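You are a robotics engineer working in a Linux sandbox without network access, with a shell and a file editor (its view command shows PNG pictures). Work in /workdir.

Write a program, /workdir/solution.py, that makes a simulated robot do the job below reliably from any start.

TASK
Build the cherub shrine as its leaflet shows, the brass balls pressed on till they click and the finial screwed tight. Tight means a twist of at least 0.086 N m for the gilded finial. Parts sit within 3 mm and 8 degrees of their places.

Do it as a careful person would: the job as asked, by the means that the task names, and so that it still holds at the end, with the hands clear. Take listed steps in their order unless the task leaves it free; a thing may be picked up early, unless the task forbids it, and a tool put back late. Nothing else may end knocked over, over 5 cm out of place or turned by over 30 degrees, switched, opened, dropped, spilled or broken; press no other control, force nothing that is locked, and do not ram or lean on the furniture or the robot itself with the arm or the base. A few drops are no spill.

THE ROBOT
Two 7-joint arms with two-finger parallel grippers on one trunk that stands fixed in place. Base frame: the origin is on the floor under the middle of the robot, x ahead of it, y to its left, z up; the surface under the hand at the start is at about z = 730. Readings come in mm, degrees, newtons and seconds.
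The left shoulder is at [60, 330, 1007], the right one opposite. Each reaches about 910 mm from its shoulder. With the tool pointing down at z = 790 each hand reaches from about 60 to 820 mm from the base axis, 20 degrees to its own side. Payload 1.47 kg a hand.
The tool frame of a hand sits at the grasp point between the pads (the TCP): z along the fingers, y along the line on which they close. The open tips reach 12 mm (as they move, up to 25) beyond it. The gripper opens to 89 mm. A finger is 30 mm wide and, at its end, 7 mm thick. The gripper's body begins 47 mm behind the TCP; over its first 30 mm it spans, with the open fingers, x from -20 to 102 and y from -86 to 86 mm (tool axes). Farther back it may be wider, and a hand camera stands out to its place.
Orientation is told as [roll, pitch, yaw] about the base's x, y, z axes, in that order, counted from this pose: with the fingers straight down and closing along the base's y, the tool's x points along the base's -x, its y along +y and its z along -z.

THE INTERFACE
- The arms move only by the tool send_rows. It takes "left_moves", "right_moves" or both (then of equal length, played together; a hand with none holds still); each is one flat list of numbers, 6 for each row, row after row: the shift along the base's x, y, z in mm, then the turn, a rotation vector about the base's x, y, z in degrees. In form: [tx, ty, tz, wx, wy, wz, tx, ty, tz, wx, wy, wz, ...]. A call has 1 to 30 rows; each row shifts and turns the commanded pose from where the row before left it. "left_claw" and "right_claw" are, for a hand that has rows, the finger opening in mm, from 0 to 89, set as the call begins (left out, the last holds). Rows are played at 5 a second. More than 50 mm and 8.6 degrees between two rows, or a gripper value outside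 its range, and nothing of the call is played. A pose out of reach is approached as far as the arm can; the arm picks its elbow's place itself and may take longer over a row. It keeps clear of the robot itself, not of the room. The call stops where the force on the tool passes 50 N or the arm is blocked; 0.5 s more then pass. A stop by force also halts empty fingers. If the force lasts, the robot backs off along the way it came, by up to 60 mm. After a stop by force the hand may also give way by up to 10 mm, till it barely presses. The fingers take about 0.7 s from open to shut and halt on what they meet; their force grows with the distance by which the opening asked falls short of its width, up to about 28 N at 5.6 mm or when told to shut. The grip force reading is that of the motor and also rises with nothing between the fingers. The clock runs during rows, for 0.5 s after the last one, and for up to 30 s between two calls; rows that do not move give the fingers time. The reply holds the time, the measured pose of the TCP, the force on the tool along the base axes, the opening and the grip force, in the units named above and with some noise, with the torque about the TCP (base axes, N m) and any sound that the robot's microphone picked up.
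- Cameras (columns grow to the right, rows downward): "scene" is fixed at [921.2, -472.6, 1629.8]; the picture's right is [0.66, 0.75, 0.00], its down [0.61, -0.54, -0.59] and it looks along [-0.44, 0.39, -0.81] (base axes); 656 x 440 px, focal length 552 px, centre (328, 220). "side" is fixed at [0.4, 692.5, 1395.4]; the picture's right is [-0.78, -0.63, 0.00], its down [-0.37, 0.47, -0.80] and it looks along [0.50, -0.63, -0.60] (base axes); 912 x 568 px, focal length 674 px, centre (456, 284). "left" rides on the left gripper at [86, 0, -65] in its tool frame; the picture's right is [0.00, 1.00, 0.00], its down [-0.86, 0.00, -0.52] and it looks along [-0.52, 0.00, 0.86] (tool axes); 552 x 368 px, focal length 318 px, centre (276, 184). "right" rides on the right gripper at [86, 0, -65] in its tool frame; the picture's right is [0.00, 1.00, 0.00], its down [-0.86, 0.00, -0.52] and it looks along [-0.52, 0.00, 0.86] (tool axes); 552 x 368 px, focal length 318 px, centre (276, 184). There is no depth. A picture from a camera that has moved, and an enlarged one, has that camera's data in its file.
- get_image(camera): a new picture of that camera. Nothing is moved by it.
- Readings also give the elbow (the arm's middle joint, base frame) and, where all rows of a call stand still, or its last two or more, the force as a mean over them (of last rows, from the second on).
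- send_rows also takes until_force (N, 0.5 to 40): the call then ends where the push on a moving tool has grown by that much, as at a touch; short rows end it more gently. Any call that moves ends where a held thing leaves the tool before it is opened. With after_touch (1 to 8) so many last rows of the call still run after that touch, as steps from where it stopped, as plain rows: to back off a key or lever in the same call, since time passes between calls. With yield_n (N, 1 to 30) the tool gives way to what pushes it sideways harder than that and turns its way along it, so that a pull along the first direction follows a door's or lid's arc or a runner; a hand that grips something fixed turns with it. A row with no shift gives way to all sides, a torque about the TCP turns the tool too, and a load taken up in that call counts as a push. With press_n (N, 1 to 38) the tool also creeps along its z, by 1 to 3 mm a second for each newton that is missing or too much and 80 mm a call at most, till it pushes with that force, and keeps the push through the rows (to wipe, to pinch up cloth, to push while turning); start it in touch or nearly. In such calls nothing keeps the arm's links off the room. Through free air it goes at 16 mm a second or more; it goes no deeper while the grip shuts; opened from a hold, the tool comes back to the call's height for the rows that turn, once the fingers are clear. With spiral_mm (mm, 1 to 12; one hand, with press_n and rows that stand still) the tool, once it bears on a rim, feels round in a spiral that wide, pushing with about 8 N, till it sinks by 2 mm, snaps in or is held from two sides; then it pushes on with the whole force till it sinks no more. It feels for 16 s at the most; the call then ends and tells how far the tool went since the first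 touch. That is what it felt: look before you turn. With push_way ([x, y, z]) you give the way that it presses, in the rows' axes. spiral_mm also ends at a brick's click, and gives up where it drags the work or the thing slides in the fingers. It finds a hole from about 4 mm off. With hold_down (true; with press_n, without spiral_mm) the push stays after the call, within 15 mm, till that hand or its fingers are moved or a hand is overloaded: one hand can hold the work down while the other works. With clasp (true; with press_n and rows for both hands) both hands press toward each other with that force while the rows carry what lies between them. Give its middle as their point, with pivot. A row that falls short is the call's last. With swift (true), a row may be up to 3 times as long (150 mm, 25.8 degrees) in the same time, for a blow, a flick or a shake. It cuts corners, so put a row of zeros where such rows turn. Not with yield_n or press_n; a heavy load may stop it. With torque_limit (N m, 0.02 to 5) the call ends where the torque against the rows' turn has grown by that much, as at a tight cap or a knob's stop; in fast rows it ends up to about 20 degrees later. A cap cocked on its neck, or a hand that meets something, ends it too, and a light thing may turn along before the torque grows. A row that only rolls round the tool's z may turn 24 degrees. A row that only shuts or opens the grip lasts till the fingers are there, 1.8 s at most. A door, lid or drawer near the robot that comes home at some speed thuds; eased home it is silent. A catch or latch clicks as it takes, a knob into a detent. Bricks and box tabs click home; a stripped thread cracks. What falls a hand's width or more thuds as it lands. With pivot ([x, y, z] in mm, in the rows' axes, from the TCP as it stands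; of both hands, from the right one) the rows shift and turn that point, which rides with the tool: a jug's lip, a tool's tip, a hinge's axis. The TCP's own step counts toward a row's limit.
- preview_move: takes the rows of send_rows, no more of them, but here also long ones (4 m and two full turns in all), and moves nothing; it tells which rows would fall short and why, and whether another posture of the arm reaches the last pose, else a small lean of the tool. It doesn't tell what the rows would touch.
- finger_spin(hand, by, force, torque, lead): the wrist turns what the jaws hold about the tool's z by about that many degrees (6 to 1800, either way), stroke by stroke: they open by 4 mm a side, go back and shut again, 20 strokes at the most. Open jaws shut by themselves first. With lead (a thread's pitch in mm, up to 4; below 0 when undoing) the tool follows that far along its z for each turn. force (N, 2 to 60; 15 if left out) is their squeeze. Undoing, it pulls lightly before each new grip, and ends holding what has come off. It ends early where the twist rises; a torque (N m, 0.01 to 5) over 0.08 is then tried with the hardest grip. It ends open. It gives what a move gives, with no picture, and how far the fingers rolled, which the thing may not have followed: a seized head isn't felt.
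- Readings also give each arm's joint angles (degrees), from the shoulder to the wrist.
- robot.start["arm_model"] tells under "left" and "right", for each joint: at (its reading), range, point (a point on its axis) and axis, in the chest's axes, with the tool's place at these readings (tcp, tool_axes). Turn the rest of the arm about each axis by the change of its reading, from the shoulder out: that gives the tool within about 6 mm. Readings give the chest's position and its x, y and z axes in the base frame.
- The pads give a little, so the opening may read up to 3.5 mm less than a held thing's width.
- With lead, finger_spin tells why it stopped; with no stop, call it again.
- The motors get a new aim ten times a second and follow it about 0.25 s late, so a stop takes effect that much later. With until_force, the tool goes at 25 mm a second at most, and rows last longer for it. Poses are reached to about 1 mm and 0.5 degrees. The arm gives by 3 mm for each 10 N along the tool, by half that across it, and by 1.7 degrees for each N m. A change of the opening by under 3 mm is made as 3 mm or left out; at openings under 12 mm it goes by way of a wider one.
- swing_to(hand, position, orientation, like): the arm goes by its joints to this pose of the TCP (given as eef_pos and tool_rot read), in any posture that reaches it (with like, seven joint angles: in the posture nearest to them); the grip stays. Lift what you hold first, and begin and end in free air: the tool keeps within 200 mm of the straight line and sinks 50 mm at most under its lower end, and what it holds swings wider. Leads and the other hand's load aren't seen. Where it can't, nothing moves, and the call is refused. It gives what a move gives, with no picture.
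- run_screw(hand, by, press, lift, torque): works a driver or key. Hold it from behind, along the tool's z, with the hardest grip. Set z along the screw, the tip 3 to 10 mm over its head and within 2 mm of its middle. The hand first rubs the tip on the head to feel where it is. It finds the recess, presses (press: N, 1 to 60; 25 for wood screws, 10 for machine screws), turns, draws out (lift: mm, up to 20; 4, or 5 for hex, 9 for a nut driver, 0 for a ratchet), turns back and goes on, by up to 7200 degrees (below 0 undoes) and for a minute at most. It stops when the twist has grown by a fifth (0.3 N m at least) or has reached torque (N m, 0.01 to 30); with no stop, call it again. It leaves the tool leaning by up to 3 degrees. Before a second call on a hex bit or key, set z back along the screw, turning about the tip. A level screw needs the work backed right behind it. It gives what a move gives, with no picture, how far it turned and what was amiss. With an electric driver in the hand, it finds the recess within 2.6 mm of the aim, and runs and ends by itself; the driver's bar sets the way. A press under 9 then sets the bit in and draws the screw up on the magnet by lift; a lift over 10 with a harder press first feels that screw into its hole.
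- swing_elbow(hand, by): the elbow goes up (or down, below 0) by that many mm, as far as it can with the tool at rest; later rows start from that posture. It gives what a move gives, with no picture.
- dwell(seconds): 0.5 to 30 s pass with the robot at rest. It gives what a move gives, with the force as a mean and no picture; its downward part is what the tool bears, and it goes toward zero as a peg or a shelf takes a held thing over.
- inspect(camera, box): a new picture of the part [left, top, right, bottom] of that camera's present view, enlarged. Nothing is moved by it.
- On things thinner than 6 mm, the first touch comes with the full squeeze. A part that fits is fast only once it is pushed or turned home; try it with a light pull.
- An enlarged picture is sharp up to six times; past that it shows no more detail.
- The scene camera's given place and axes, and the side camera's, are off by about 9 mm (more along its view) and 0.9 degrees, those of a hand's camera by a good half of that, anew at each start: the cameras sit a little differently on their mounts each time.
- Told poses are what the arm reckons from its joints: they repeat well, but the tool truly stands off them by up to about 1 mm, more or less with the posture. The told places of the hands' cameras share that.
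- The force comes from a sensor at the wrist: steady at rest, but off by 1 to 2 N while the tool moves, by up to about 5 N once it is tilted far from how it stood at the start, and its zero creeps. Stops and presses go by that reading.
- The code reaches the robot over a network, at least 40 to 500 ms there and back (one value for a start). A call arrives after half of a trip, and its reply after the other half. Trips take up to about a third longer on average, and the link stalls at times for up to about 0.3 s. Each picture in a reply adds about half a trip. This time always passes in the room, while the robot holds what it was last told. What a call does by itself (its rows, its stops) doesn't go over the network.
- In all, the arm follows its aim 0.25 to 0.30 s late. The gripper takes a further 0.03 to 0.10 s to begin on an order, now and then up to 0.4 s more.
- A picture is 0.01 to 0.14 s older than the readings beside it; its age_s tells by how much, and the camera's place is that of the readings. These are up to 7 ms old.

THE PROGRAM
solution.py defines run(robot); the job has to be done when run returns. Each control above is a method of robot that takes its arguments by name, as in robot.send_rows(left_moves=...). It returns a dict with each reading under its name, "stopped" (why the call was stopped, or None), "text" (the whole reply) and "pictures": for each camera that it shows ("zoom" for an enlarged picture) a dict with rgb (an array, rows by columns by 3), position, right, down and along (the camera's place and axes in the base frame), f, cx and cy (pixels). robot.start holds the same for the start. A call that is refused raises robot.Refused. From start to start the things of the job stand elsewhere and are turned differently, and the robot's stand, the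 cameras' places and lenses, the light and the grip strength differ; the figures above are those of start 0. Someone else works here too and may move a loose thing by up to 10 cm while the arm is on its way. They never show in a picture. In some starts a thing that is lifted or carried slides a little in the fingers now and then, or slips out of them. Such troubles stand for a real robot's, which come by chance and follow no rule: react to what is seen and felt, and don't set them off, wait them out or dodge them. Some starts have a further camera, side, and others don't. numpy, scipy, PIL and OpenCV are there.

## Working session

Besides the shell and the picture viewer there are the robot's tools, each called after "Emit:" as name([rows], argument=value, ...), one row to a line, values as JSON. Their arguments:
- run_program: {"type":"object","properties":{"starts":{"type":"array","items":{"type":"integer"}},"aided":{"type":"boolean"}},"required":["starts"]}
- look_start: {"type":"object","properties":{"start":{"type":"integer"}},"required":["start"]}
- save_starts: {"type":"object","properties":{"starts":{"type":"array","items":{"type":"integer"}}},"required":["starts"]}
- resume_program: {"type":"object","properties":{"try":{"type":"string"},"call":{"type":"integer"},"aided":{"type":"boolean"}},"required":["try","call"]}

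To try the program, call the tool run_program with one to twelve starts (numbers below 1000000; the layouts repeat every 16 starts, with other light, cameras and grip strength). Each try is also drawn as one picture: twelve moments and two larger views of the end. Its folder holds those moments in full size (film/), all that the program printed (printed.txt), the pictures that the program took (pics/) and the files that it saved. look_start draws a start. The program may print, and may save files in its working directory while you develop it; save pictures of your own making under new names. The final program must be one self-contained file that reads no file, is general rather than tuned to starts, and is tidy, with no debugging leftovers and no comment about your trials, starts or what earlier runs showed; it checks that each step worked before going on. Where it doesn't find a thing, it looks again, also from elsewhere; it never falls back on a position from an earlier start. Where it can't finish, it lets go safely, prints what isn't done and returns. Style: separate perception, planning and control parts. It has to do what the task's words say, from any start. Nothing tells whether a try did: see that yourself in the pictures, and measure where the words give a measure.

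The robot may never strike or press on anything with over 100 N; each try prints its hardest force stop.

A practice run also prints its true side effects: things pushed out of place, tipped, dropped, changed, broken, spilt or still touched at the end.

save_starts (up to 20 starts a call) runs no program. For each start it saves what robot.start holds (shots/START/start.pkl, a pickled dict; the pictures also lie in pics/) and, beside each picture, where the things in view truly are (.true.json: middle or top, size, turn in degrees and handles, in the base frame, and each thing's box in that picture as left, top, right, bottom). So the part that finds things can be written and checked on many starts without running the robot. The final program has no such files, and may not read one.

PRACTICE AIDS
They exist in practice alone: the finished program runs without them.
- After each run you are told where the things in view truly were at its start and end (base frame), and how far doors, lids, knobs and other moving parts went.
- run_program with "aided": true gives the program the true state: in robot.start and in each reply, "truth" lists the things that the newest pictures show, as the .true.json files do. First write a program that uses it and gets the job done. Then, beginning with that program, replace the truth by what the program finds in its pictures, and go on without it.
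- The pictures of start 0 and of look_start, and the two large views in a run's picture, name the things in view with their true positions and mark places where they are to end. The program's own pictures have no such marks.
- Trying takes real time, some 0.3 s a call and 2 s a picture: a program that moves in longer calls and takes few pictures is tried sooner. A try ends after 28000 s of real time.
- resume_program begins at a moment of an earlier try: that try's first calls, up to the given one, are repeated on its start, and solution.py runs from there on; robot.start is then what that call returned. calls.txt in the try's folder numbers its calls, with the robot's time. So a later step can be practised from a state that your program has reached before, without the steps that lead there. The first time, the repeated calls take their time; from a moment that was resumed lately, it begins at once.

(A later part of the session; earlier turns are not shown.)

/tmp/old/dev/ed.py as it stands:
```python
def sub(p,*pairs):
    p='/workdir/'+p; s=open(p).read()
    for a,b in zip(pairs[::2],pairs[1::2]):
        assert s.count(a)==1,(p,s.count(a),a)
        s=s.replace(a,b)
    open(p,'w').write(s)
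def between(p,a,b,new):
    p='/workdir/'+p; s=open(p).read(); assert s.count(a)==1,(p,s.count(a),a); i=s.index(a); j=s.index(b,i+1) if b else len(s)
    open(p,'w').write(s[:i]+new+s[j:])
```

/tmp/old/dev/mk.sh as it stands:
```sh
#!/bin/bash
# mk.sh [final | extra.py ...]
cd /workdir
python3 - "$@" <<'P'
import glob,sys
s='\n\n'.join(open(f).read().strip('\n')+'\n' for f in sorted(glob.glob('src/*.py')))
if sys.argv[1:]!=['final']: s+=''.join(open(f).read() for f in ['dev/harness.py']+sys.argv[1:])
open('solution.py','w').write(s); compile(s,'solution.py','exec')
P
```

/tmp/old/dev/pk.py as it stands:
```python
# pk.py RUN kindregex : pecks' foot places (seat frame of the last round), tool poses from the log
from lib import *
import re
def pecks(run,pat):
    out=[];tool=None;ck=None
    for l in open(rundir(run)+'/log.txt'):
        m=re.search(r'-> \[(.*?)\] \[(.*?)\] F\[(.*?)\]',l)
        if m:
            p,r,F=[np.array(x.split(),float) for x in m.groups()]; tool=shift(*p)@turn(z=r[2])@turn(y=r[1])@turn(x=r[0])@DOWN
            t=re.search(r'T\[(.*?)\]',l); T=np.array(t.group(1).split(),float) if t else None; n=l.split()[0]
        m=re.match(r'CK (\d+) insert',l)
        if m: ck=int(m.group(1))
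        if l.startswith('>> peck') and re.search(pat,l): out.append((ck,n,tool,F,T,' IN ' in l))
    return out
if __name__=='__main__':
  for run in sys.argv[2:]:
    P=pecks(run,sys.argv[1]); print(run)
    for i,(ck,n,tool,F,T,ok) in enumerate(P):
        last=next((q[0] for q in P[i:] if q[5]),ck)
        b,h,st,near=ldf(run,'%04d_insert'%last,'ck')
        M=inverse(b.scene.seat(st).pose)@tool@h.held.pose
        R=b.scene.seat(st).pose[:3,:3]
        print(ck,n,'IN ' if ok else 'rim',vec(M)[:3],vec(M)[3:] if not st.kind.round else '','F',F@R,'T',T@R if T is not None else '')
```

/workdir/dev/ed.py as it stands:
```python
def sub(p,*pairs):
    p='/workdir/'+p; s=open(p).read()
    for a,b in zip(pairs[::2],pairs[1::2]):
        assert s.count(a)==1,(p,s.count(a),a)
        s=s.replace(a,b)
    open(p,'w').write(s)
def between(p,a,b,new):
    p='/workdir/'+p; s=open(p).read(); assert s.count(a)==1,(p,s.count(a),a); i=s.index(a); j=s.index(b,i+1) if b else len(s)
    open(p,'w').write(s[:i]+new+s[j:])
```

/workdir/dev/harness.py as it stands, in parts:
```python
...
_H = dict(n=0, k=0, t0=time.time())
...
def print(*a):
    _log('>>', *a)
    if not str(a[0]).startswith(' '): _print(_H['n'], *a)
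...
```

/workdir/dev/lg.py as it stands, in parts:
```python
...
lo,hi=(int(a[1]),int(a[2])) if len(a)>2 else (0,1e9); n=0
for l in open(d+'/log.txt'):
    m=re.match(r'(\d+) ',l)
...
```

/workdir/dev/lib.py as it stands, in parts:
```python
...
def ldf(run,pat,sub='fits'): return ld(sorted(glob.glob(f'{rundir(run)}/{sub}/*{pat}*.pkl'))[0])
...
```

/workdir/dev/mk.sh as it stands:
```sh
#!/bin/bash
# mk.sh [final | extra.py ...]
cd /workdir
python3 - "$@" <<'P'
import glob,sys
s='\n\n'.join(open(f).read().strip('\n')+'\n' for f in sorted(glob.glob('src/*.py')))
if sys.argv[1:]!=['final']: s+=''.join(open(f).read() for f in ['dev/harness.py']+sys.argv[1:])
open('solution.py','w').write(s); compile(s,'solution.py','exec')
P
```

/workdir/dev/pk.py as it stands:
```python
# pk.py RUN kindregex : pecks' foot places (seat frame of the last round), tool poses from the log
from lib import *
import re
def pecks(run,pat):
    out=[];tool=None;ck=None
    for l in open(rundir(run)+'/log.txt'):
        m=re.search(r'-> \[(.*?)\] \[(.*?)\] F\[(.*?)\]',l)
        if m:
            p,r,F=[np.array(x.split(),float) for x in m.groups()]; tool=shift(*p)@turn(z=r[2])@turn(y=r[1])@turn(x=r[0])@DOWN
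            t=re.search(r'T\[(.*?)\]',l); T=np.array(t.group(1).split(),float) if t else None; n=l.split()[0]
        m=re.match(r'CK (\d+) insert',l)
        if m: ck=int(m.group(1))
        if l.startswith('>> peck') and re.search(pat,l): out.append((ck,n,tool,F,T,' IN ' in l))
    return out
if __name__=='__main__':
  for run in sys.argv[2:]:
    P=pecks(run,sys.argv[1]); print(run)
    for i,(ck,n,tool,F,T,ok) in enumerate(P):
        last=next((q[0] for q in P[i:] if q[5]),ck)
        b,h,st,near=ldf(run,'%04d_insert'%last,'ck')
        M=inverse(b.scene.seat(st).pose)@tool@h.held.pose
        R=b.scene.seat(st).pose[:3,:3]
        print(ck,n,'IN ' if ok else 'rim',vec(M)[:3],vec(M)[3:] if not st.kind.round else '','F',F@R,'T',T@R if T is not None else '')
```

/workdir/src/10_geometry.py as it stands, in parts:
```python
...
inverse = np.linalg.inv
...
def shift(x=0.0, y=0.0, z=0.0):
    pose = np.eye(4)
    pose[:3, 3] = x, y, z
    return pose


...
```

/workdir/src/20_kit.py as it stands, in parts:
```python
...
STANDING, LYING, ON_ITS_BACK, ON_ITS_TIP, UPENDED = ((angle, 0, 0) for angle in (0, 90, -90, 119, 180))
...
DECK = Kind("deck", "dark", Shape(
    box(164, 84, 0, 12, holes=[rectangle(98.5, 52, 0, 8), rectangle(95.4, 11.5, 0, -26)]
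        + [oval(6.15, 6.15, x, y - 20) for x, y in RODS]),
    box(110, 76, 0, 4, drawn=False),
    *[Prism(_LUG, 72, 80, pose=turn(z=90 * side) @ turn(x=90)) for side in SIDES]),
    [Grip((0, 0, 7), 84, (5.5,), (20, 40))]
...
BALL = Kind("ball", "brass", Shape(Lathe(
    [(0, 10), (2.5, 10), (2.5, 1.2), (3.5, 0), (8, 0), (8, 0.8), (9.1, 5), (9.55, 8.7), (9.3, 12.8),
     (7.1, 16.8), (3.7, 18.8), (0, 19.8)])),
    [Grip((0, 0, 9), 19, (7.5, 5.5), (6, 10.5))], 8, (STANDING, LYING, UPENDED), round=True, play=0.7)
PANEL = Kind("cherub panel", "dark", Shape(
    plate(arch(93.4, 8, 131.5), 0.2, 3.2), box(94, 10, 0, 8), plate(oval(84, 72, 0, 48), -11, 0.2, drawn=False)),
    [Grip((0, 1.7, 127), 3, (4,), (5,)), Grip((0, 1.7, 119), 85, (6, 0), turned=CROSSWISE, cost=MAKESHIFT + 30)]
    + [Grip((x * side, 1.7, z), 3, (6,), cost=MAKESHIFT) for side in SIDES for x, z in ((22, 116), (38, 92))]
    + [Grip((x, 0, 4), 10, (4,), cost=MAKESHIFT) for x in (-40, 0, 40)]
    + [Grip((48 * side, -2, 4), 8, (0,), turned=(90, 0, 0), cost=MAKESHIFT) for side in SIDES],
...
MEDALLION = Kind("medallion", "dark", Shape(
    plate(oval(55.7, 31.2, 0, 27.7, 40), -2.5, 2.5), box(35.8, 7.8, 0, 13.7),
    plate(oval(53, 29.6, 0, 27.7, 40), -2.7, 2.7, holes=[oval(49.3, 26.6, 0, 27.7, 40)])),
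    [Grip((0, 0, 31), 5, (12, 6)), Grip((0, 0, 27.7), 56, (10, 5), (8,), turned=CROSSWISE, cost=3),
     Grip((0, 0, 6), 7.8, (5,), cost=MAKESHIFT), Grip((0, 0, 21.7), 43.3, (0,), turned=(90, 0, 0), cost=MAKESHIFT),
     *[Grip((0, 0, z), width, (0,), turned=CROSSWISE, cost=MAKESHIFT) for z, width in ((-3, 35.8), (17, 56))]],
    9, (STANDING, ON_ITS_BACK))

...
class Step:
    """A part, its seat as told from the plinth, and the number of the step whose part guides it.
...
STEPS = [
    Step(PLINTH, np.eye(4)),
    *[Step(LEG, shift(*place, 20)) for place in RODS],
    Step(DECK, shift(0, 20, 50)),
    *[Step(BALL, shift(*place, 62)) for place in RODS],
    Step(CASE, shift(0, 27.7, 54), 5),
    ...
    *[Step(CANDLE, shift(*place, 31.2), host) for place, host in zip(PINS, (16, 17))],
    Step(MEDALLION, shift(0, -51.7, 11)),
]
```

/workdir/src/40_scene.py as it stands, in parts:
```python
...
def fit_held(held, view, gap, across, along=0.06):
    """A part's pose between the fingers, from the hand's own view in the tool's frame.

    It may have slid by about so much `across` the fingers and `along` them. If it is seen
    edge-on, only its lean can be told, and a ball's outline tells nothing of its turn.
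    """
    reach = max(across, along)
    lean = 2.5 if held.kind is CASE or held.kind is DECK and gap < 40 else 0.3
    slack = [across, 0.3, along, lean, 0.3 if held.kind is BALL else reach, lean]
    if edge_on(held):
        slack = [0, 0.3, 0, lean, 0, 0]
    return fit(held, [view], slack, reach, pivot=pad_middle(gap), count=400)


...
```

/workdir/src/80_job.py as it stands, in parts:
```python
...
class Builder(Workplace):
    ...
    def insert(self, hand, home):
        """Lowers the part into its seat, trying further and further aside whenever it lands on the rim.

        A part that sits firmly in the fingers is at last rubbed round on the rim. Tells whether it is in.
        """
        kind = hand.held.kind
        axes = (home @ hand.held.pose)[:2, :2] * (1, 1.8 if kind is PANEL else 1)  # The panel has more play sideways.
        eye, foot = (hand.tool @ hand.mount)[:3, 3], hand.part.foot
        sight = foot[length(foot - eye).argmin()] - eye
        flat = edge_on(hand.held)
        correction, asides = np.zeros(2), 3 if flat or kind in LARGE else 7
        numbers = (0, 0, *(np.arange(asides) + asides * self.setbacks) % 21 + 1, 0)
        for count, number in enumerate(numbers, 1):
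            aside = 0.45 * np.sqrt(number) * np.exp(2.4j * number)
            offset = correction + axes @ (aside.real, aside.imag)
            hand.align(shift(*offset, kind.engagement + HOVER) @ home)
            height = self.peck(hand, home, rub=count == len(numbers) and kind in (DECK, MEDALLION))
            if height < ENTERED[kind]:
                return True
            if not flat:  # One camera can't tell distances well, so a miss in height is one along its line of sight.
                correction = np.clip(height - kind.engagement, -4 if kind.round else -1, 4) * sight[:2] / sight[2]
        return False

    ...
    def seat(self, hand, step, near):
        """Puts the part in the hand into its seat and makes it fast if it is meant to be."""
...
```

```bash
cd /workdir/dev; cat > /tmp/x.py <<'EOF'
from ed import *
sub('dev/pk.py', "b,h,st,near=ldf(run,'%04d_insert'%last,'ck')", "b,h=ldf(run,'%04d_insert'%last,'ck')[:2]; st=STEPS[len(b.scene.shrine)]",
 "p,r,F=[np.array(x.split(),float) for x in m.groups()]; tool=", "if 'until_force' not in l and 'press_n' not in l: continue\n            p,r,F=[np.array(x.split(),float) for x in m.groups()]; tool=")
EOF
python3 - < /tmp/x.py; python3 pk.py medallion 053_start{98,99,101,102} 048_start{86,87,93,94} 047_start{74,76,77,79,80} | cut -d'F' -f1 | cut -c1-90
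```

```text
053_start98
639 642 rim [-0.23 -0.02  8.82] [-0.16  0.02 -0.44] 
639 646 rim [0.35 0.49 8.72] [-0.16  0.02  0.16] 
639 649 rim [-0.05  0.49  9.02] [-0.16  0.02  0.16] 
639 652 IN  [-0.21 -0.45  0.52] [-0.06  0.11  0.09] 
053_start99
692 695 rim [ 0.38 -0.4   8.54] [-0.02 -0.14  0.23] 
692 699 rim [-0.35  0.81  9.26] [ 0.28 -0.04 -0.25] 
692 705 rim [-0.38 -0.06  8.44] [-0.12 -0.34  0.18] 
692 709 rim [0.65 0.02 9.14] [-0.12  0.35  0.24] 
692 714 rim [0.02 0.04 8.35] [ 0.18 -0.04  0.15] 
692 717 rim [-0.63  0.64  9.14] [-0.12  0.05 -0.03] 
692 727 rim [ 1.12 -0.47  9.35] [ 0.18 -0.34 -0.02] 
692 737 rim [-0.13  0.63  9.34] [-0.12  0.05 -0.03] 
692 740 IN  [-0.4  -0.63  0.35] [ 0.08 -0.04  0.45] 
053_start101
692 695 rim [0.46 0.31 8.04] [-0.08 -0.23 -0.08] 
692 698 rim [0.07 0.7  8.55] [ 0.22  0.17 -0.09] 
692 702 rim [0.01 0.51 8.33] [-0.18  0.07 -0.02] 
692 712 IN  [ 0.43 -0.14  0.94] [ 0.12 -0.03 -0.04] 
053_start102
620 624 rim [0.14 0.58 8.15] [-0.14 -0.2  -0.36] 
620 630 rim [-0.34  0.27  7.75] [-0.14 -0.2   0.14] 
620 633 rim [-0.52  0.19  7.9 ] [0.16 0.2  0.14] 
620 637 IN  [-0.01 -0.3  -0.6 ] [0.16 0.2  0.14] 
048_start86
670 672 rim [-0.22  0.1   6.25] [-0.19  0.2  -0.41] 
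670 678 rim [-0.58 -0.01  6.65] [-0.19  0.2   0.09] 
670 681 rim [-0.31  0.19  6.59] [ 0.1  -0.2   0.09] 
670 684 IN  [ 0.15 -0.03 -1.6 ] [ 0.2  -0.12  0.05] 
048_start87
695 700 rim [ 0.54 -0.17  8.56] [ 0.08  0.05 -0.34] 
695 709 rim [-0.33  0.63  8.36] [ 0.08 -0.04  0.12] 
695 715 rim [0.27 1.33 8.36] [ 0.08 -0.04  0.12] 
695 718 rim [0.74 0.33 8.26] [ 0.08  0.05 -0.34] 
695 722 rim [0.77 1.83 8.26] [ 0.08 -0.04  0.12] 
695 732 rim [-0.83  0.72  8.36] [ 0.08 -0.04  0.12] 
695 742 rim [0.35 1.12 8.44] [-0.22  0.15 -0.11] 
695 745 rim [-0.05  1.96  8.45] [-0.02 -0.33  0.33] 
695 750 rim [-0.43 -0.38  8.44] [-0.22  0.15 -0.21] 
695 761 IN  [-0.79 -3.04 -1.01] [ 0.58 -0.61 -0.47] 
048_start93
675 677 rim [-0.19 -0.3   7.71] [ 0.25 -0.14 -0.07] 
675 680 rim [0.45 0.67 8.1 ] [-0.05  0.16  0.39] 
675 686 IN  [-0.82  0.15  2.  ] [-0.14  0.25 -0.09] 
048_start94
601 603 rim [ 0.33 -0.11  8.26] [-0.13  0.1   0.27] 
601 609 rim [0.86 0.06 8.56] [-0.13  0.3   0.02] 
601 613 rim [0.82 0.37 8.46] [-0.13  0.3   0.02] 
601 623 rim [ 0.71 -0.63  8.36] [-0.13  0.3   0.02] 
601 630 rim [1.39 1.58 8.26] [-0.13  0.3   0.02] 
601 633 rim [-0.28  0.5   8.26] [-0.13  0.3   0.02] 
601 637 rim [1.45 0.44 8.36] [-0.13  0.3   0.02] 
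601 642 rim [0.32 2.32 8.56] [-0.13  0.3   0.02] 
601 647 rim [ 0.28 -0.74  8.26] [-0.13  0.3   0.02] 
601 651 rim [ 0.57 -3.6   7.45] [-0.23  0.1  -0.83] 
678 680 rim [ 0.05 -0.45  8.78] [0.37 0.3  0.22] 
678 683 rim [0.95 0.48 8.76] [-0.03 -0.19  0.2 ] 
678 688 rim [1.51 0.38 8.66] [-0.03 -0.29  0.18] 
678 691 rim [-1.1   1.33  8.68] [0.37 0.3  0.12] 
678 697 rim [ 0.36 -1.33  8.56] [-0.13  0.   -0.15] 
678 705 rim [0.68 1.81 8.77] [0.07 0.   0.05] 
678 713 rim [-1.34 -0.01  8.37] [0.07 0.   0.05] 
678 717 rim [1.4  0.28 8.47] [0.17 0.1  0.07] 
678 721 rim [-1.3   2.13  8.47] [0.07 0.   0.15] 
678 732 IN  [-0.89 -3.84 -0.94] [-0.13 -0.58 -0.49] 
047_start74
691 693 rim [-0.1   0.02  8.16] [ 0.3  -0.04  0.05] 
691 696 rim [-0.36  0.75  8.23] [-0.1   0.24  0.05] 
691 699 rim [-0.45  1.05  8.33] [-0.1   0.24  0.05] 
691 703 IN  [-0.08  0.24  0.13] [-0.1   0.24  0.05] 
047_start76
655 658 rim [ 0.42 -0.    7.28] [ 0.25 -0.14 -0.08] 
655 661 rim [0.28 0.94 7.17] [ 0.15  0.24 -0.08] 
655 664 rim [0.29 0.89 6.75] [-0.35  0.05 -0.13] 
655 668 IN  [ 0.3   0.29 -0.42] [ 0.25 -0.14 -0.08] 
047_start77
779 781 rim [0.15 0.57 7.43] [ 0.35 -0.19 -0.27] 
779 787 rim [0.26 1.08 7.81] [-0.05  0.3  -0.25] 
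779 791 IN  [0.23 0.76 0.28] [-0.55  0.01  0.18] 
047_start79
607 609 rim [-0.74  0.36  8.36] [ 0.23 -0.05 -0.14] 
607 613 rim [-0.14 -0.24  7.66] [ 0.23 -0.05 -0.14] 
607 616 IN  [ 0.5  -0.6  -0.03] [-0.47 -0.05  0.37] 
047_start80
770 772 rim [-0.15 -0.14  8.95] [0.34 0.15 0.13] 
770 779 rim [0.14 0.   9.24] [-0.16 -0.15  0.07] 
770 782 rim [ 1.21  0.77 10.04] [-0.16 -0.15  0.07] 
770 792 rim [-1.09 -1.01  9.84] [-0.06 -0.15 -0.43] 
770 795 rim [ 1.01 -1.62  9.14] [-0.06 -0.15  0.07] 
770 798 rim [-0.32  1.32  9.74] [-0.06  0.24  0.05] 
770 802 rim [-0.26 -1.01  8.45] [ 0.45 -0.44  0.11] 
770 807 rim [1.49 1.21 9.74] [-0.06  0.14  0.03] 
770 810 rim [-1.31  0.18  9.84] [ 0.24 -0.25  0.05] 
770 814 IN  [ 0.34 -0.97  0.74] [ 0.24 -0.15  0.07] 
```

```bash
cd /workdir/dev; cat > /tmp/x.py <<'EOF'
from ed import *
sub('src/20_kit.py', "Step(MEDALLION, shift(0, -51.7, 11))", "Step(MEDALLION, shift(0, -52.3, 11))", "    9, (STANDING, ON_ITS_BACK))", "    8.4, (STANDING, ON_ITS_BACK))")
sub('src/40_scene.py', """    slack = [across, 0.3, along, lean, 0.3 if held.kind is BALL else reach, lean]
""", """    roll = 3 if held.kind is MEDALLION else lean  # Its oval rim can roll on the pads.
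    slack = [across, 0.3, along, roll, 0.3 if held.kind is BALL else reach, lean]
""")
import glob,re,collections
S=collections.defaultdict(list)
for run in sorted(glob.glob('/workdir/runs/04[78]_start*')+glob.glob('/workdir/runs/053_start*')):
    n=collections.Counter()
    for l in open(run+'/log.txt'):
        m=re.match(r'>> peck (.*?) (IN|rim)',l)
        if m:
            n[m[1]]+=1
            if m[2]=='IN': S[m[1]].append(n[m[1]]); n[m[1]]=0
for k,v in S.items(): print(k,sorted(collections.Counter(v).items()))
EOF
python3 - < /tmp/x.py
```

```text
leg [(1, 144)]
deck [(1, 30), (2, 3), (3, 1), (6, 2)]
ball [(1, 144)]
timer case [(1, 19), (2, 2), (3, 2), (4, 2), (5, 3), (6, 3), (7, 2), (9, 1), (13, 1), (18, 1)]
cherub panel [(1, 28), (2, 4), (3, 1), (6, 1), (7, 2)]
wing [(1, 63), (2, 5), (3, 1), (4, 2), (5, 1)]
cog [(1, 36)]
finial [(1, 34), (2, 1), (3, 1)]
cup [(1, 72)]
candle [(1, 72)]
medallion [(1, 22), (3, 3), (4, 7), (9, 1), (10, 3), (20, 2)]
```

```bash
cd /workdir/dev; cat > /tmp/x.py <<'EOF'
from pk import *
runs=[os.path.basename(r) for r in sorted(glob.glob('/workdir/runs/04[78]_start*')+glob.glob('/workdir/runs/053_start*'))]
import matplotlib
EOF
cat > /tmp/x.py <<'EOF'
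from pk import *
runs=[os.path.basename(r) for r in sorted(glob.glob('/workdir/runs/04[78]_start*')+glob.glob('/workdir/runs/053_start*'))]
for pat in ('deck','panel','wing'):
  print(pat)
  for run in runs:
    P=pecks(run,pat); grp={}
    for p in P: grp.setdefault(p[0],[]).append(p)
    for ck,g in grp.items():
        if len(g)==1 and g[0][5]: continue
        b,h=ldf(run,'%04d_insert'%ck,'ck')[:2]; st=STEPS[len(b.scene.shrine)]
        print(' ',run[-3:],len(b.scene.shrine),' '.join(('IN' if p[5] else '')+'(%.1f %.1f %.1f)'%tuple((inverse(b.scene.seat(st).pose)@p[2]@h.held.pose)[:3,3]) for p in g))
EOF
python3 - < /tmp/x.py
```

```text
deck
  t78 5 (-0.4 -0.3 19.5) IN(-0.3 -0.1 1.1)
  t84 5 (0.4 0.6 20.9) (0.5 0.3 19.7) (0.2 -0.0 19.2) (0.1 0.6 20.3) (0.2 -0.1 19.2) IN(-0.1 -0.3 1.4)
  t85 5 (-0.0 0.7 19.0) IN(0.2 0.3 0.8)
  t86 5 (0.3 0.6 19.4) (-0.3 0.3 18.8) IN(-0.1 -0.1 0.5)
  100 5 (-0.3 0.2 19.3) IN(0.1 0.4 0.9)
  109 5 (0.1 0.1 19.9) (0.1 0.1 19.9) (-0.2 0.2 19.3) (0.8 -0.4 20.1) (0.1 0.4 20.2) IN(1.4 -3.8 -0.4)
panel
  t77 11 (-0.1 0.3 13.8) (-0.5 -0.7 12.9) (-0.7 0.0 13.0) (-0.4 -1.2 13.2) (-0.2 0.8 13.8) (-0.2 -0.3 13.8)
  t80 11 (0.0 0.2 13.3) IN(0.6 0.4 4.6)
  t81 11 (0.2 -0.7 8.9) IN(-0.0 0.3 1.2)
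  t84 11 (0.4 -1.3 7.6) IN(1.5 0.7 3.1)
  t88 11 (0.4 0.7 11.2) (-1.0 1.2 12.0) (-1.4 0.6 12.3) (0.8 -0.2 12.7) (-0.5 2.7 12.0) (0.4 0.9 11.0)
  t95 11 (-0.9 -0.2 7.6) (-0.8 -0.1 7.6) IN(0.2 -1.4 -1.2)
  101 11 (-1.3 -0.0 7.8) IN(1.3 0.7 4.2)
  103 11 (-1.2 0.5 8.2) (-0.8 0.3 8.5) (0.2 0.4 7.9) (-0.0 -0.7 7.6) (0.5 1.7 8.7) IN(0.6 -0.0 0.5)
wing
  t80 13 (-0.0 -0.3 12.4) IN(0.0 0.1 -0.1)
  t84 12 (-0.0 -0.4 12.4) (-0.3 0.3 13.0) (-0.1 -0.4 12.5) IN(0.2 0.3 -0.2)
  t90 12 (0.4 -0.0 12.8) IN(0.1 0.0 -0.5)
  t92 13 (-0.4 0.3 12.9) IN(-0.1 0.0 0.0)
  t93 13 (-0.1 -0.3 11.7) (-0.0 0.0 11.8) (-0.5 0.8 12.4) (0.2 -0.6 11.5) IN(0.1 0.6 -1.1)
  t95 12 (-0.0 0.2 11.9) IN(0.4 -0.3 -0.8)
  100 12 (-0.2 0.1 12.1) (-0.3 0.6 12.3) IN(-0.1 0.5 -0.4)
  101 13 (-0.4 -0.4 12.7) IN(0.1 -0.1 0.2)
  105 13 (0.2 0.5 11.6) (0.3 -0.6 11.1) (-0.3 0.3 11.4) IN(0.4 -1.1 -0.9)
```

```bash
cd /workdir/dev; cat > /tmp/x.py <<'EOF'
from ed import *
sub('src/80_job.py', """        A part that sits firmly in the fingers is at last rubbed round on the rim. Tells whether it is in.
""", """        The deck, which sits firmly in the fingers, is at last rubbed round on its rods. Tells whether the part is in.
""", "axes = (home @ hand.held.pose)[:2, :2] * (1, 1.8 if kind is PANEL else 1)  # The panel has more play sideways.",
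"axes = (home @ hand.held.pose)[:2, :2] * (1, 1.8 if kind in (PANEL, MEDALLION) else 1)",
"kind in (DECK, MEDALLION))", "kind is DECK)")
EOF
python3 - < /tmp/x.py; cat x4.py; grep -n "out of reach" ../runs/053_start104/log.txt | cut -c150-600
```

```text
MOST_SETBACKS = 7
_ODDS = {PANEL:1, WING:1, MEDALLION:1, DECK:.7, CASE:.4, COG:.8, FINIAL:.5, LEG:.15, BALL:.15, CUP:.35, CANDLE:.35}
def _resume(robot):
    rng = np.random.default_rng(int(robot.start['pictures']['left']['rgb'].sum()))
    b = Builder(robot); decided = set(); swing = Hand.swing
    def dropping(h, goal):
        n = len(b.scene.shrine) if b.scene else 0
        if h.held and n not in decided and h.held.kind is STEPS[n].kind:
            decided.add(n)
            if rng.random() < _ODDS[h.held.kind]:
                way = h.way_to(goal); d = length(way[:3]) + 1e-6; f = min(rng.uniform(.15, .9), rng.uniform(20, 170) / d)
                q0 = h.reading('joint angles'); q = q0 + f * (h.arm.postures(goal[None])[0][0] - q0)
                swing(h, h.arm.tools(q[None])[0]); held, h.held = h.held, None
                print('INJECT', n, held.kind.name, h.tool[:3, 3].round())
                h.play([[*way[:3] / d * min(8, .03 * d), 0, 0, 0]] * 3, min(h.gap + 7, 89)); h.set_gap(0); h.held = held; h.settle()
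        swing(h, goal)
    Hand.swing = dropping
    b.get_ready()
    while len(b.scene.shrine) < len(STEPS):
        b.vain_hunts = 2 * bool(b.scene.shrine); b.build(); n = len(b.scene.shrine)
        if n < len(STEPS):
            print('SKIP', n)
            if STEPS[n].kind in (PLINTH, LEG, DECK, CASE): break
            b.finish(); b.accept(b.scene.seat(STEPS[n]))
    b.finish(); print(b.faults)
 left hand out of reach, approached as far as the arm can: row 10 (row 10: the arm is stretched; short by 5.0 mm and 0.0 degrees) stops so far: 1, the hardest at 50 N
```

```bash
cd /workdir; cat src/55_grasp.py
```

```text
# ---------------------------------------------------------------------------
# Planning: grasps, and the moves that bring a part to its seat
# ---------------------------------------------------------------------------

TILTS = np.arange(-180, 180, 7.5)
STANDOFF = 70.0
LIFT = 30.0
REGRASP_COST = 25.0
BLIND_COST = 12.0
HANDOVER_COST = 200.0
HANDOVER_STANDOFF = 110.0
MEETINGS = shift(430, 0, 1080) @ [turn(*vector) for vector in Rotation.random(1500, 0).as_rotvec(degrees=True)]


@dataclass(eq=False)
class Grasp:
    """The tool's pose in a part's frame, and the width that it holds.

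    In a `shallow` one the fingertips touch what the part lies on; in a `rough` one the part may turn.
    """

    tool: np.ndarray
    width: float
    cost: float
    shallow: bool = False
    rough: bool = False

    @property
    def opening(self):
        return min(self.width + 11, WIDEST)


def fitting(tools, width, kind):
    """Those of the tool's poses, in a part's frame, at which the open hand doesn't touch the part."""
    return tools[clearance(carried_balls(tools, hand_balls(width + 5)), [Body(kind.shape, np.eye(4))], 1) > 0.7]


@lru_cache(maxsize=None)
def grasps_of(kind):
    grasps = []
    for grip in kind.grips:
        pads = [(0, depth) for depth in grip.depths] + [(side * aside, grip.depths[-1]) for aside in grip.asides for side in SIDES]
        for flip, (aside, depth) in itertools.product([0] if kind.round else [0, 180], pads):
            tools = (shift(*grip.centre) @ turn(*grip.turned) @ turn(z=flip) @ DOWN @ [turn(y=tilt) for tilt in TILTS]
                     @ shift(aside, 0, depth - tip_reach(grip.width)))
            cost = grip.cost + 0.4 * (grip.depths[0] - depth + abs(aside))
            grasps += [Grasp(tool, grip.width, cost, not depth) for tool in fitting(tools, grip.width, kind)]
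    return grasps


def rough_grasps(part):
    """Grasps from above on a part's outline, whichever way that runs as the part lies."""
    grasps, marks, into_part = [], part.marks, inverse(equivalents(part)[0])
    for yaw in range(0, 360, 15):
        frame = shift(*part.middle[:2], marks[:, 2].min()) @ turn(z=yaw)
        points = transform(inverse(frame), marks)
        edges = points[:, 1].min(), points[:, 1].max()
        sides, width = [points[abs(points[:, 1] - edge) < 1] for edge in edges], round(edges[1] - edges[0])
        start, end = max(side[:, 0].min() for side in sides), min(side[:, 0].max() for side in sides)
        height = max(min(side[:, 2].mean() for side in sides) - 6, points[:, 2].max() - 30, 1.5)
        if width > WIDEST - 5 or start - end > 32:
            continue
        for aside in (0, -9, 9):
            tools = [frame @ shift((start + end) / 2, np.mean(edges), height + (16 - aside * np.sign(tilt)) * abs(tilt) / 57)
                     @ DOWN @ turn(y=tilt) @ shift(aside, 0, -tip_reach(width)) for tilt in (0, -15, 15, -30, 30)]
            cost = 0.6 * abs(aside) + 1.5 * max(start - end, 0)
            grasps += [Grasp(tool, width, cost, points[:, 2].max() < 9, rough=True)
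                       for tool in fitting(into_part @ tools, width, part.kind)]
    return grasps


def ranked(grasps, costs):
    """The possible grasps with their whole costs, the cheapest first."""
    pairs = [(cost + grasp.cost, grasp) for cost, grasp in zip(costs, grasps) if np.isfinite(cost)]
    return sorted(pairs, key=lambda pair: pair[0])


def equivalents(thing):
    """The poses that a part can be said to have, given its symmetry and the panel's play in a slot."""
    if thing.kind is PANEL:
        return thing.pose @ [turned(np.eye(4), (lean, 0, 0), 100 * UP) for lean in (0, -2, 2)]
    if not thing.kind.round:
        return thing.pose[None]
    poses = []
    for pose in [thing.pose, thing.pose @ turned(np.eye(4), (180, 0, 0), thing.shape.middle)][:1 + thing.kind.reversible]:
        row, step = (0, 15) if abs(pose[2, 2]) > 0.9 else (2, 180)
        first = np.degrees(np.arctan2(pose[row, 1], pose[row, 0]))
        poses += [pose @ turn(z=first + spin) for spin in range(0, 360, step)]
    return np.array(poses)


def leanings(thing):
    """The poses in which a part can be let go so that it comes to rest as it does.

    A round part may lean on its rim, since it rights itself; the flat cog does so from far over.
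    """
    if not thing.kind.round:
        return equivalents(thing)
    corners, most = thing.shape.corners, 24
    if abs(thing.pose[2, 2]) > 0.9:
        rim = corners[corners[:, 2] < 0.1, 0].max()
        most = min(most, 0.6 * np.degrees(np.arctan2(rim, thing.shape.middle[2])))
    under = np.r_[thing.middle[:2], thing.corners[:, 2].min()]
    poses = []
    for lean, drop in [(0, 0), (-most, 0), (most, 0)] + [(-62, 10), (62, 10)] * (thing.kind is COG):
        for pose in equivalents(thing):
            pose = turned(pose, lean * pose[:3, 1], under)
            poses.append(shift(z=under[2] + drop - transform(pose, corners)[:, 2].min()) @ pose)
    return np.array(poses)


def robot_bodies(arm, arms):
    """What of the robot is in an arm's way while the other arm rests."""
    return [TRUNK] + [each.column for each in arms] + [each.parked for each in arms if each is not arm]


def strain(spare):
    """The cost of coming near the end of an arm's range."""
    return np.where(spare > 3, 60 / np.clip(spare, 3, 30) - 2, np.inf)


def access(arm, kind, grasps, poses, bodies, sunk):
    """For each grasp of a part: the least cost of the arm's holding it at one of the poses, and the tool's pose.

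    The hand comes or goes along its fingers when empty. With the part it goes straight up or
    down, at least as far as the part is `sunk` into its seat.
    """
    askew = abs(abs(poses[:, 2, 2]) - abs(poses[0, 2, 2])) > 1e-4
    middle = transform(poses[0], kind.shape.middle)
    tools = poses @ np.array([grasp.tool for grasp in grasps])[:, None]
    openings = np.repeat([grasp.opening for grasp in grasps], tools.shape[1])
    flat = tools.reshape(-1, 4, 4)
    lean = angle_between(flat[:, :3, 2], -UP)
    spares, rooms, stance = np.full(len(flat), 90.0), np.where(lean < 65, 8.0, 0), np.zeros((len(flat), 7))
    for back, up in ((0, 0), (STANDOFF, 0), (0, sunk + LIFT), (0, sunk + 3), (10, 0), (30, 0)):
        live = np.flatnonzero((rooms > 0.8) & (spares > 3))
        poses = shift(z=up) @ flat[live] @ shift(z=-back)
        if max(back, up - sunk) > 10:
            poses = arm.within_reach(poses)
        postures, spare = arm.postures(poses)
        if not back + up:
            stance[live] = postures
        spares[live] = np.minimum(spares[live], spare * (abs(postures - stance[live]).max(1) < 45))
        for opening in set(openings[live]):
            same = (openings[live] == opening) & (spares[live] > 3)
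            balls = np.concatenate([carried_balls(poses[same], hand_balls(opening)), arm.balls(postures[same])], 1)
            room = clearance(balls, bodies, 8) if back + up else 8.0 * (clearance(balls, bodies, 1) > 0.8)
            rooms[live[same]] = np.minimum(rooms[live[same]], room)
    costs = np.where(rooms > 0.8, 0.1 * lean + strain(spares) + 24 / np.maximum(rooms, 0.8) - 3, np.inf)
    live = np.flatnonzero(np.isfinite(costs))
    eyes = (flat[live] @ shift(z=-STANDOFF) @ CAMERA)[:, :3, 3]
    sights = middle + 0.6 * kind.shape.radius * unit(eyes - middle)
    costs[live] += BLIND_COST * np.any([body.hides(sights, eyes) for body in bodies], axis=0)
    costs = costs.reshape(tools.shape[:2]) + 3 * askew
    return costs.min(1), tools[range(len(tools)), costs.argmin(1)]


@dataclass
class Move:
    """One arm takes a part and leaves it as `goal`: set down, or `taken` over by the other hand."""

    cost: float
    arm: Arm
    thing: Thing
    goal: Thing
    grasp: Grasp
    pick: np.ndarray
    place: np.ndarray
    taken: Grasp = None


NO_MOVE = Move(np.inf, *[None] * 6)


def cheapest(moves):
    return min(moves, key=lambda move: move.cost, default=NO_MOVE)


def room_between(first, second):
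    """The least room between two sets of balls."""
    return (length(first[:, None, :3] - second[:, :3]) - first[:, 3:] - second[:, 3]).min()


@lru_cache(maxsize=200)
def swept(grasp):
    """Balls that cover the open hand on the last of its way to a grasp."""
    return np.concatenate(carried_balls(grasp.tool @ [shift(z=-back) for back in (0, 12, 30)], hand_balls(grasp.opening)))


def meeting(scene, kind, grasps):
    """The cost and the pose of the best way to hold a part in the air with a grasp for each arm."""
    if room_between(*map(swept, grasps.values())) < 4:
        return np.inf, None
    poses, costs, balls = MEETINGS @ shift(*-kind.shape.middle), 0, {}
    for arm, grasp in grasps.items():
        tools = poses @ grasp.tool
        (near, spare), (far, far_spare) = (arm.postures(tools @ shift(z=-back)) for back in (0, HANDOVER_STANDOFF))
        costs += strain((np.minimum(spare, far_spare) - 5) * (abs(far - near).max(1) < 45))
        costs += 0.001 * angle_between(tools[:, :3, 2], -UP) ** 2
        balls[arm] = arm.balls(near), carried_balls(tools, hand_balls(grasp.opening))
    for best in costs.argsort()[:np.isfinite(costs).sum()]:
        whole = {arm: np.r_[links[best], hand[best]] for arm, (links, hand) in balls.items()}
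        if all(room_between(balls[arm][0][best], whole[other]) > 30
               and clearance(whole[arm][None], scene.bodies() + [TRUNK, arm.column, other.column], 26)[0] > 25
               for arm, other in itertools.permutations(grasps)):
            return costs[best], poses[best]
    return np.inf, None


def free_places(scene, thing, count):
    """Places on the board, apart from each other, with room to set a part down and take it again."""
    margin = 0.7 * thing.shape.radius + 25
    axes = [np.arange(-half + margin, half - margin, 12) for half in BOARD.shape.high[:2]]
    places = transform(scene.board.pose, np.stack(np.meshgrid(*axes, 0), -1).reshape(-1, 3))
    others = scene.hiders([scene.board, thing])
    room = np.min([body.distance(places + 8 * UP, 1) for body in others], axis=0) - 0.8 * thing.shape.radius
    others += [scene.seat(step) for step in STEPS[len(scene.shrine):]]
    headroom = np.min([body.distance(places + 120 * UP, 1) for body in others], axis=0)
    merits = np.minimum(room, 50) + 0.4 * np.minimum(headroom, 150) - 0.08 * length(places[:, :2] - (470, 0))
    merits[room < 12] = -np.inf
    chosen = []
    while len(chosen) < count and np.isfinite(merits.max()):
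        chosen.append(places[merits.argmax()])
        merits[length(places - chosen[-1]) < 110] = -np.inf
    return chosen


class Planner:
    """Finds the moves that bring a part of a kind to a seat, in the scene as it stands."""

    def __init__(self, scene, arms, kind, seat=None):
        self.scene, self.arms, self.kind, self.seat = scene, arms, kind, seat
        self.grasps, self._known = grasps_of(kind), {}

    def holding(self, holder, part, grasp):
        """Takes note that an arm holds a part already."""
        self.grasps = [*self.grasps, grasp]
        for arm in self.arms:
            costs = np.full(len(self.grasps), np.inf)
            costs[-1] = 0 if arm is holder and not grasp.rough else np.inf
            self._known[arm, part, equivalents] = costs, [None] * len(costs)

    def _bodies(self, arm, part):
        return self.scene.bodies([part]) + robot_bodies(arm, self.arms)

    def _access(self, arm, part, thing, variants):
        if (arm, thing, variants) not in self._known:
            bodies, sunk = self._bodies(arm, part), self.scene.sunk(thing)
            costs, tools = access(arm, self.kind, self.grasps, variants(thing), bodies, sunk)
            if thing is self.seat:
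                lean = angle_between(tools[:, :3, 2], -UP)
                costs += 0.012 * lean ** 2 + [MAKESHIFT * (grasp.cost >= MAKESHIFT) for grasp in self.grasps]
                off_axis = length((tools[:, :3, 3] - thing.middle)[:, :2])
                most = {FINIAL: 2, BALL: 16, CASE: 16}.get(self.kind, np.inf)
                costs[np.maximum(lean, off_axis) > most] = np.inf
            self._known[arm, thing, variants] = costs, tools
        return self._known[arm, thing, variants]

    def move(self, part, start, goal):
        """The cheapest single move of a part from one pose to another."""
        moves = []
        for arm in self.arms:
            taking, picks = self._access(arm, part, start, equivalents)
            leaving, places = self._access(arm, part, goal, equivalents if goal is self.seat else leanings)
            costs = taking + leaving + [grasp.cost for grasp in self.grasps]
            best = costs.argmin()
            moves.append(Move(costs[best], arm, start, goal, self.grasps[best], picks[best], places[best]))
        return cheapest(moves)

    def _takeover(self, giver, part, grasp):
        """How the other arm can take a held part over for its seat: the cost, the part's pose and the new grasp."""
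        if (giver, grasp) not in self._known:
            taker = next(arm for arm in self.arms if arm is not giver)
            options = [(np.inf, None, None)]
            for seating, taken in ranked(self.grasps, self._access(taker, part, self.seat, equivalents)[0])[:24]:
                if seating < min(option[0] for option in options) - 8:
                    cost, pose = meeting(self.scene, self.kind, {giver: grasp, taker: taken})
                    options.append((seating + cost, pose, taken))
            self._known[giver, grasp] = min(options, key=lambda option: option[0])
        return self._known[giver, grasp]

    def handover(self, part, start):
        """The cheapest move of a part from a pose into the hand that is to seat it."""
        best = NO_MOVE
        for arm in self.arms:
            costs, picks = self._access(arm, part, start, equivalents)
            for taking, grasp in ranked(self.grasps, costs):
                if HANDOVER_COST + taking < best.cost - 20:
                    cost, pose, taken = self._takeover(arm, part, grasp)
                    if HANDOVER_COST + taking + cost < best.cost:
                        best = Move(HANDOVER_COST + taking + cost, arm, start, part.at(pose), grasp,
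                                    picks[self.grasps.index(grasp)], pose @ grasp.tool, taken)
        return best

    def stopovers(self, part, rest):
        """The part as it could be set down on the way."""
        yaws = [0] if part.kind.round and rest == STANDING else range(0, 360, 45)
        return [part.at(shift(*place) @ turn(z=yaw) @ resting(part.kind, rest))
                for place in free_places(self.scene, part, 3) for yaw in yaws]

    def move_aside(self, part, rests):
        """The cheapest move that leaves a part on a free place."""
        goals = [goal for rest in rests for goal in self.stopovers(part, rest)]
        return cheapest(self.move(part, part, goal) for goal in goals)

    def rough_pick(self, part):
        """The cheapest move that just lifts a part, held anyhow."""
        grasps, moves = rough_grasps(part), []
        for arm in self.arms if grasps else ():
            costs, picks = access(arm, self.kind, grasps, equivalents(part)[:1], self._bodies(arm, part), STAND_DEPTH)
            moves += [Move(cost + grasp.cost, arm, part, part, grasp, pick, pick)
                      for cost, grasp, pick in zip(costs, grasps, picks)]
        return cheapest(moves)

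    def laying(self, arm, tool, held):
        """The tool's pose for leaving the held part on another free place, anyhow; None if there is none."""
        places = [place for place in free_places(self.scene, held, 4) if length(place[:2] - tool[:2, 3]) > 50]
        spots = np.array([shift(*place) @ turn(z=yaw) for place in places for yaw in range(0, 360, 30)])
        for attitude, height in itertools.product((tool, DOWN), (0, 8, 25)) if places else ():
            part = held.at(attitude @ held.pose)
            poses = spots @ shift(*-part.middle[:2], height - part.corners[:, 2].min()) @ part.pose
            costs, tools = access(arm, self.kind, self.grasps[-1:], poses, self._bodies(arm, part), STAND_DEPTH)
            if np.isfinite(costs[0]):
                return tools[0]
        return None

    def first_move(self, parts):
        """The first move on the cheapest way of any of the parts to the seat, with the whole way's cost."""
        remaining = {self.seat: 0.0}

        def onward(part, start):
            moves = [self.move(part, start, goal) for goal, cost in remaining.items() if np.isfinite(cost)]
            best = cheapest(replace(move, cost=move.cost + remaining[move.goal]) for move in moves)
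            if best.cost < HANDOVER_COST or part.kind.round:
                return best
            return cheapest([best, self.handover(part, start)])

        lying = LYING if self.kind.round or parts[0].pose[2, 1] > 0 else ON_ITS_BACK
        rests = [rest for rest in (STANDING, lying) if rest in self.kind.rests]
        for hops, rest in enumerate((*rests, None), 1):
            best = cheapest(onward(part, part) for part in parts)
            if best.cost < hops * (REGRASP_COST + 8) or rest is None:
                return best
            remaining.update({stopover: REGRASP_COST + onward(best.thing, stopover).cost
                              for stopover in self.stopovers(best.thing, rest)})


def one_of_pair(scene, arms, pair):
    """Of two like parts for the next two steps, the one to use first so that the other can follow."""
    def cost_of(order):
        future, cost = copy.copy(scene), 0
        for part in order:
            seat = future.seat(STEPS[len(future.shrine)])
            cost += min(Planner(future, arms, seat.kind, seat).first_move([part]).cost, 2000 if part is order[0] else 1000)
            future.shrine, future.loose = [*future.shrine, seat], [each for each in future.loose if each is not part]
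        return cost

    return min(pair, pair[::-1], key=cost_of)[0]


def tool_for(held, goal, near):
    """The tool's pose, close to `near`, that brings a part held in its frame to a goal."""
    if not held.kind.round:
        return goal.pose @ inverse(held.pose)
    tool = turned(near, turn_onto((near @ held.pose)[:3, 2], goal.pose[:3, 2]))
    return shift(*goal.middle - transform(tool, held.middle)) @ tool
```

```bash
cd /workdir/dev; cat > /tmp/x.py <<'EOF'
from ed import *
sub('dev/x4.py', "        if h.held and n not in decided", "        if time.time() - _H['t0'] > 6000: raise RuntimeError('time cap')\n        if h.held and time.time() - _H['t0'] < 4500 and n not in decided")
EOF
python3 - < /tmp/x.py; cd ..; dev/mk.sh dev/x4.py; tar czf bak/src_054.tgz src dev/*.py
```

```text
(no output)
```

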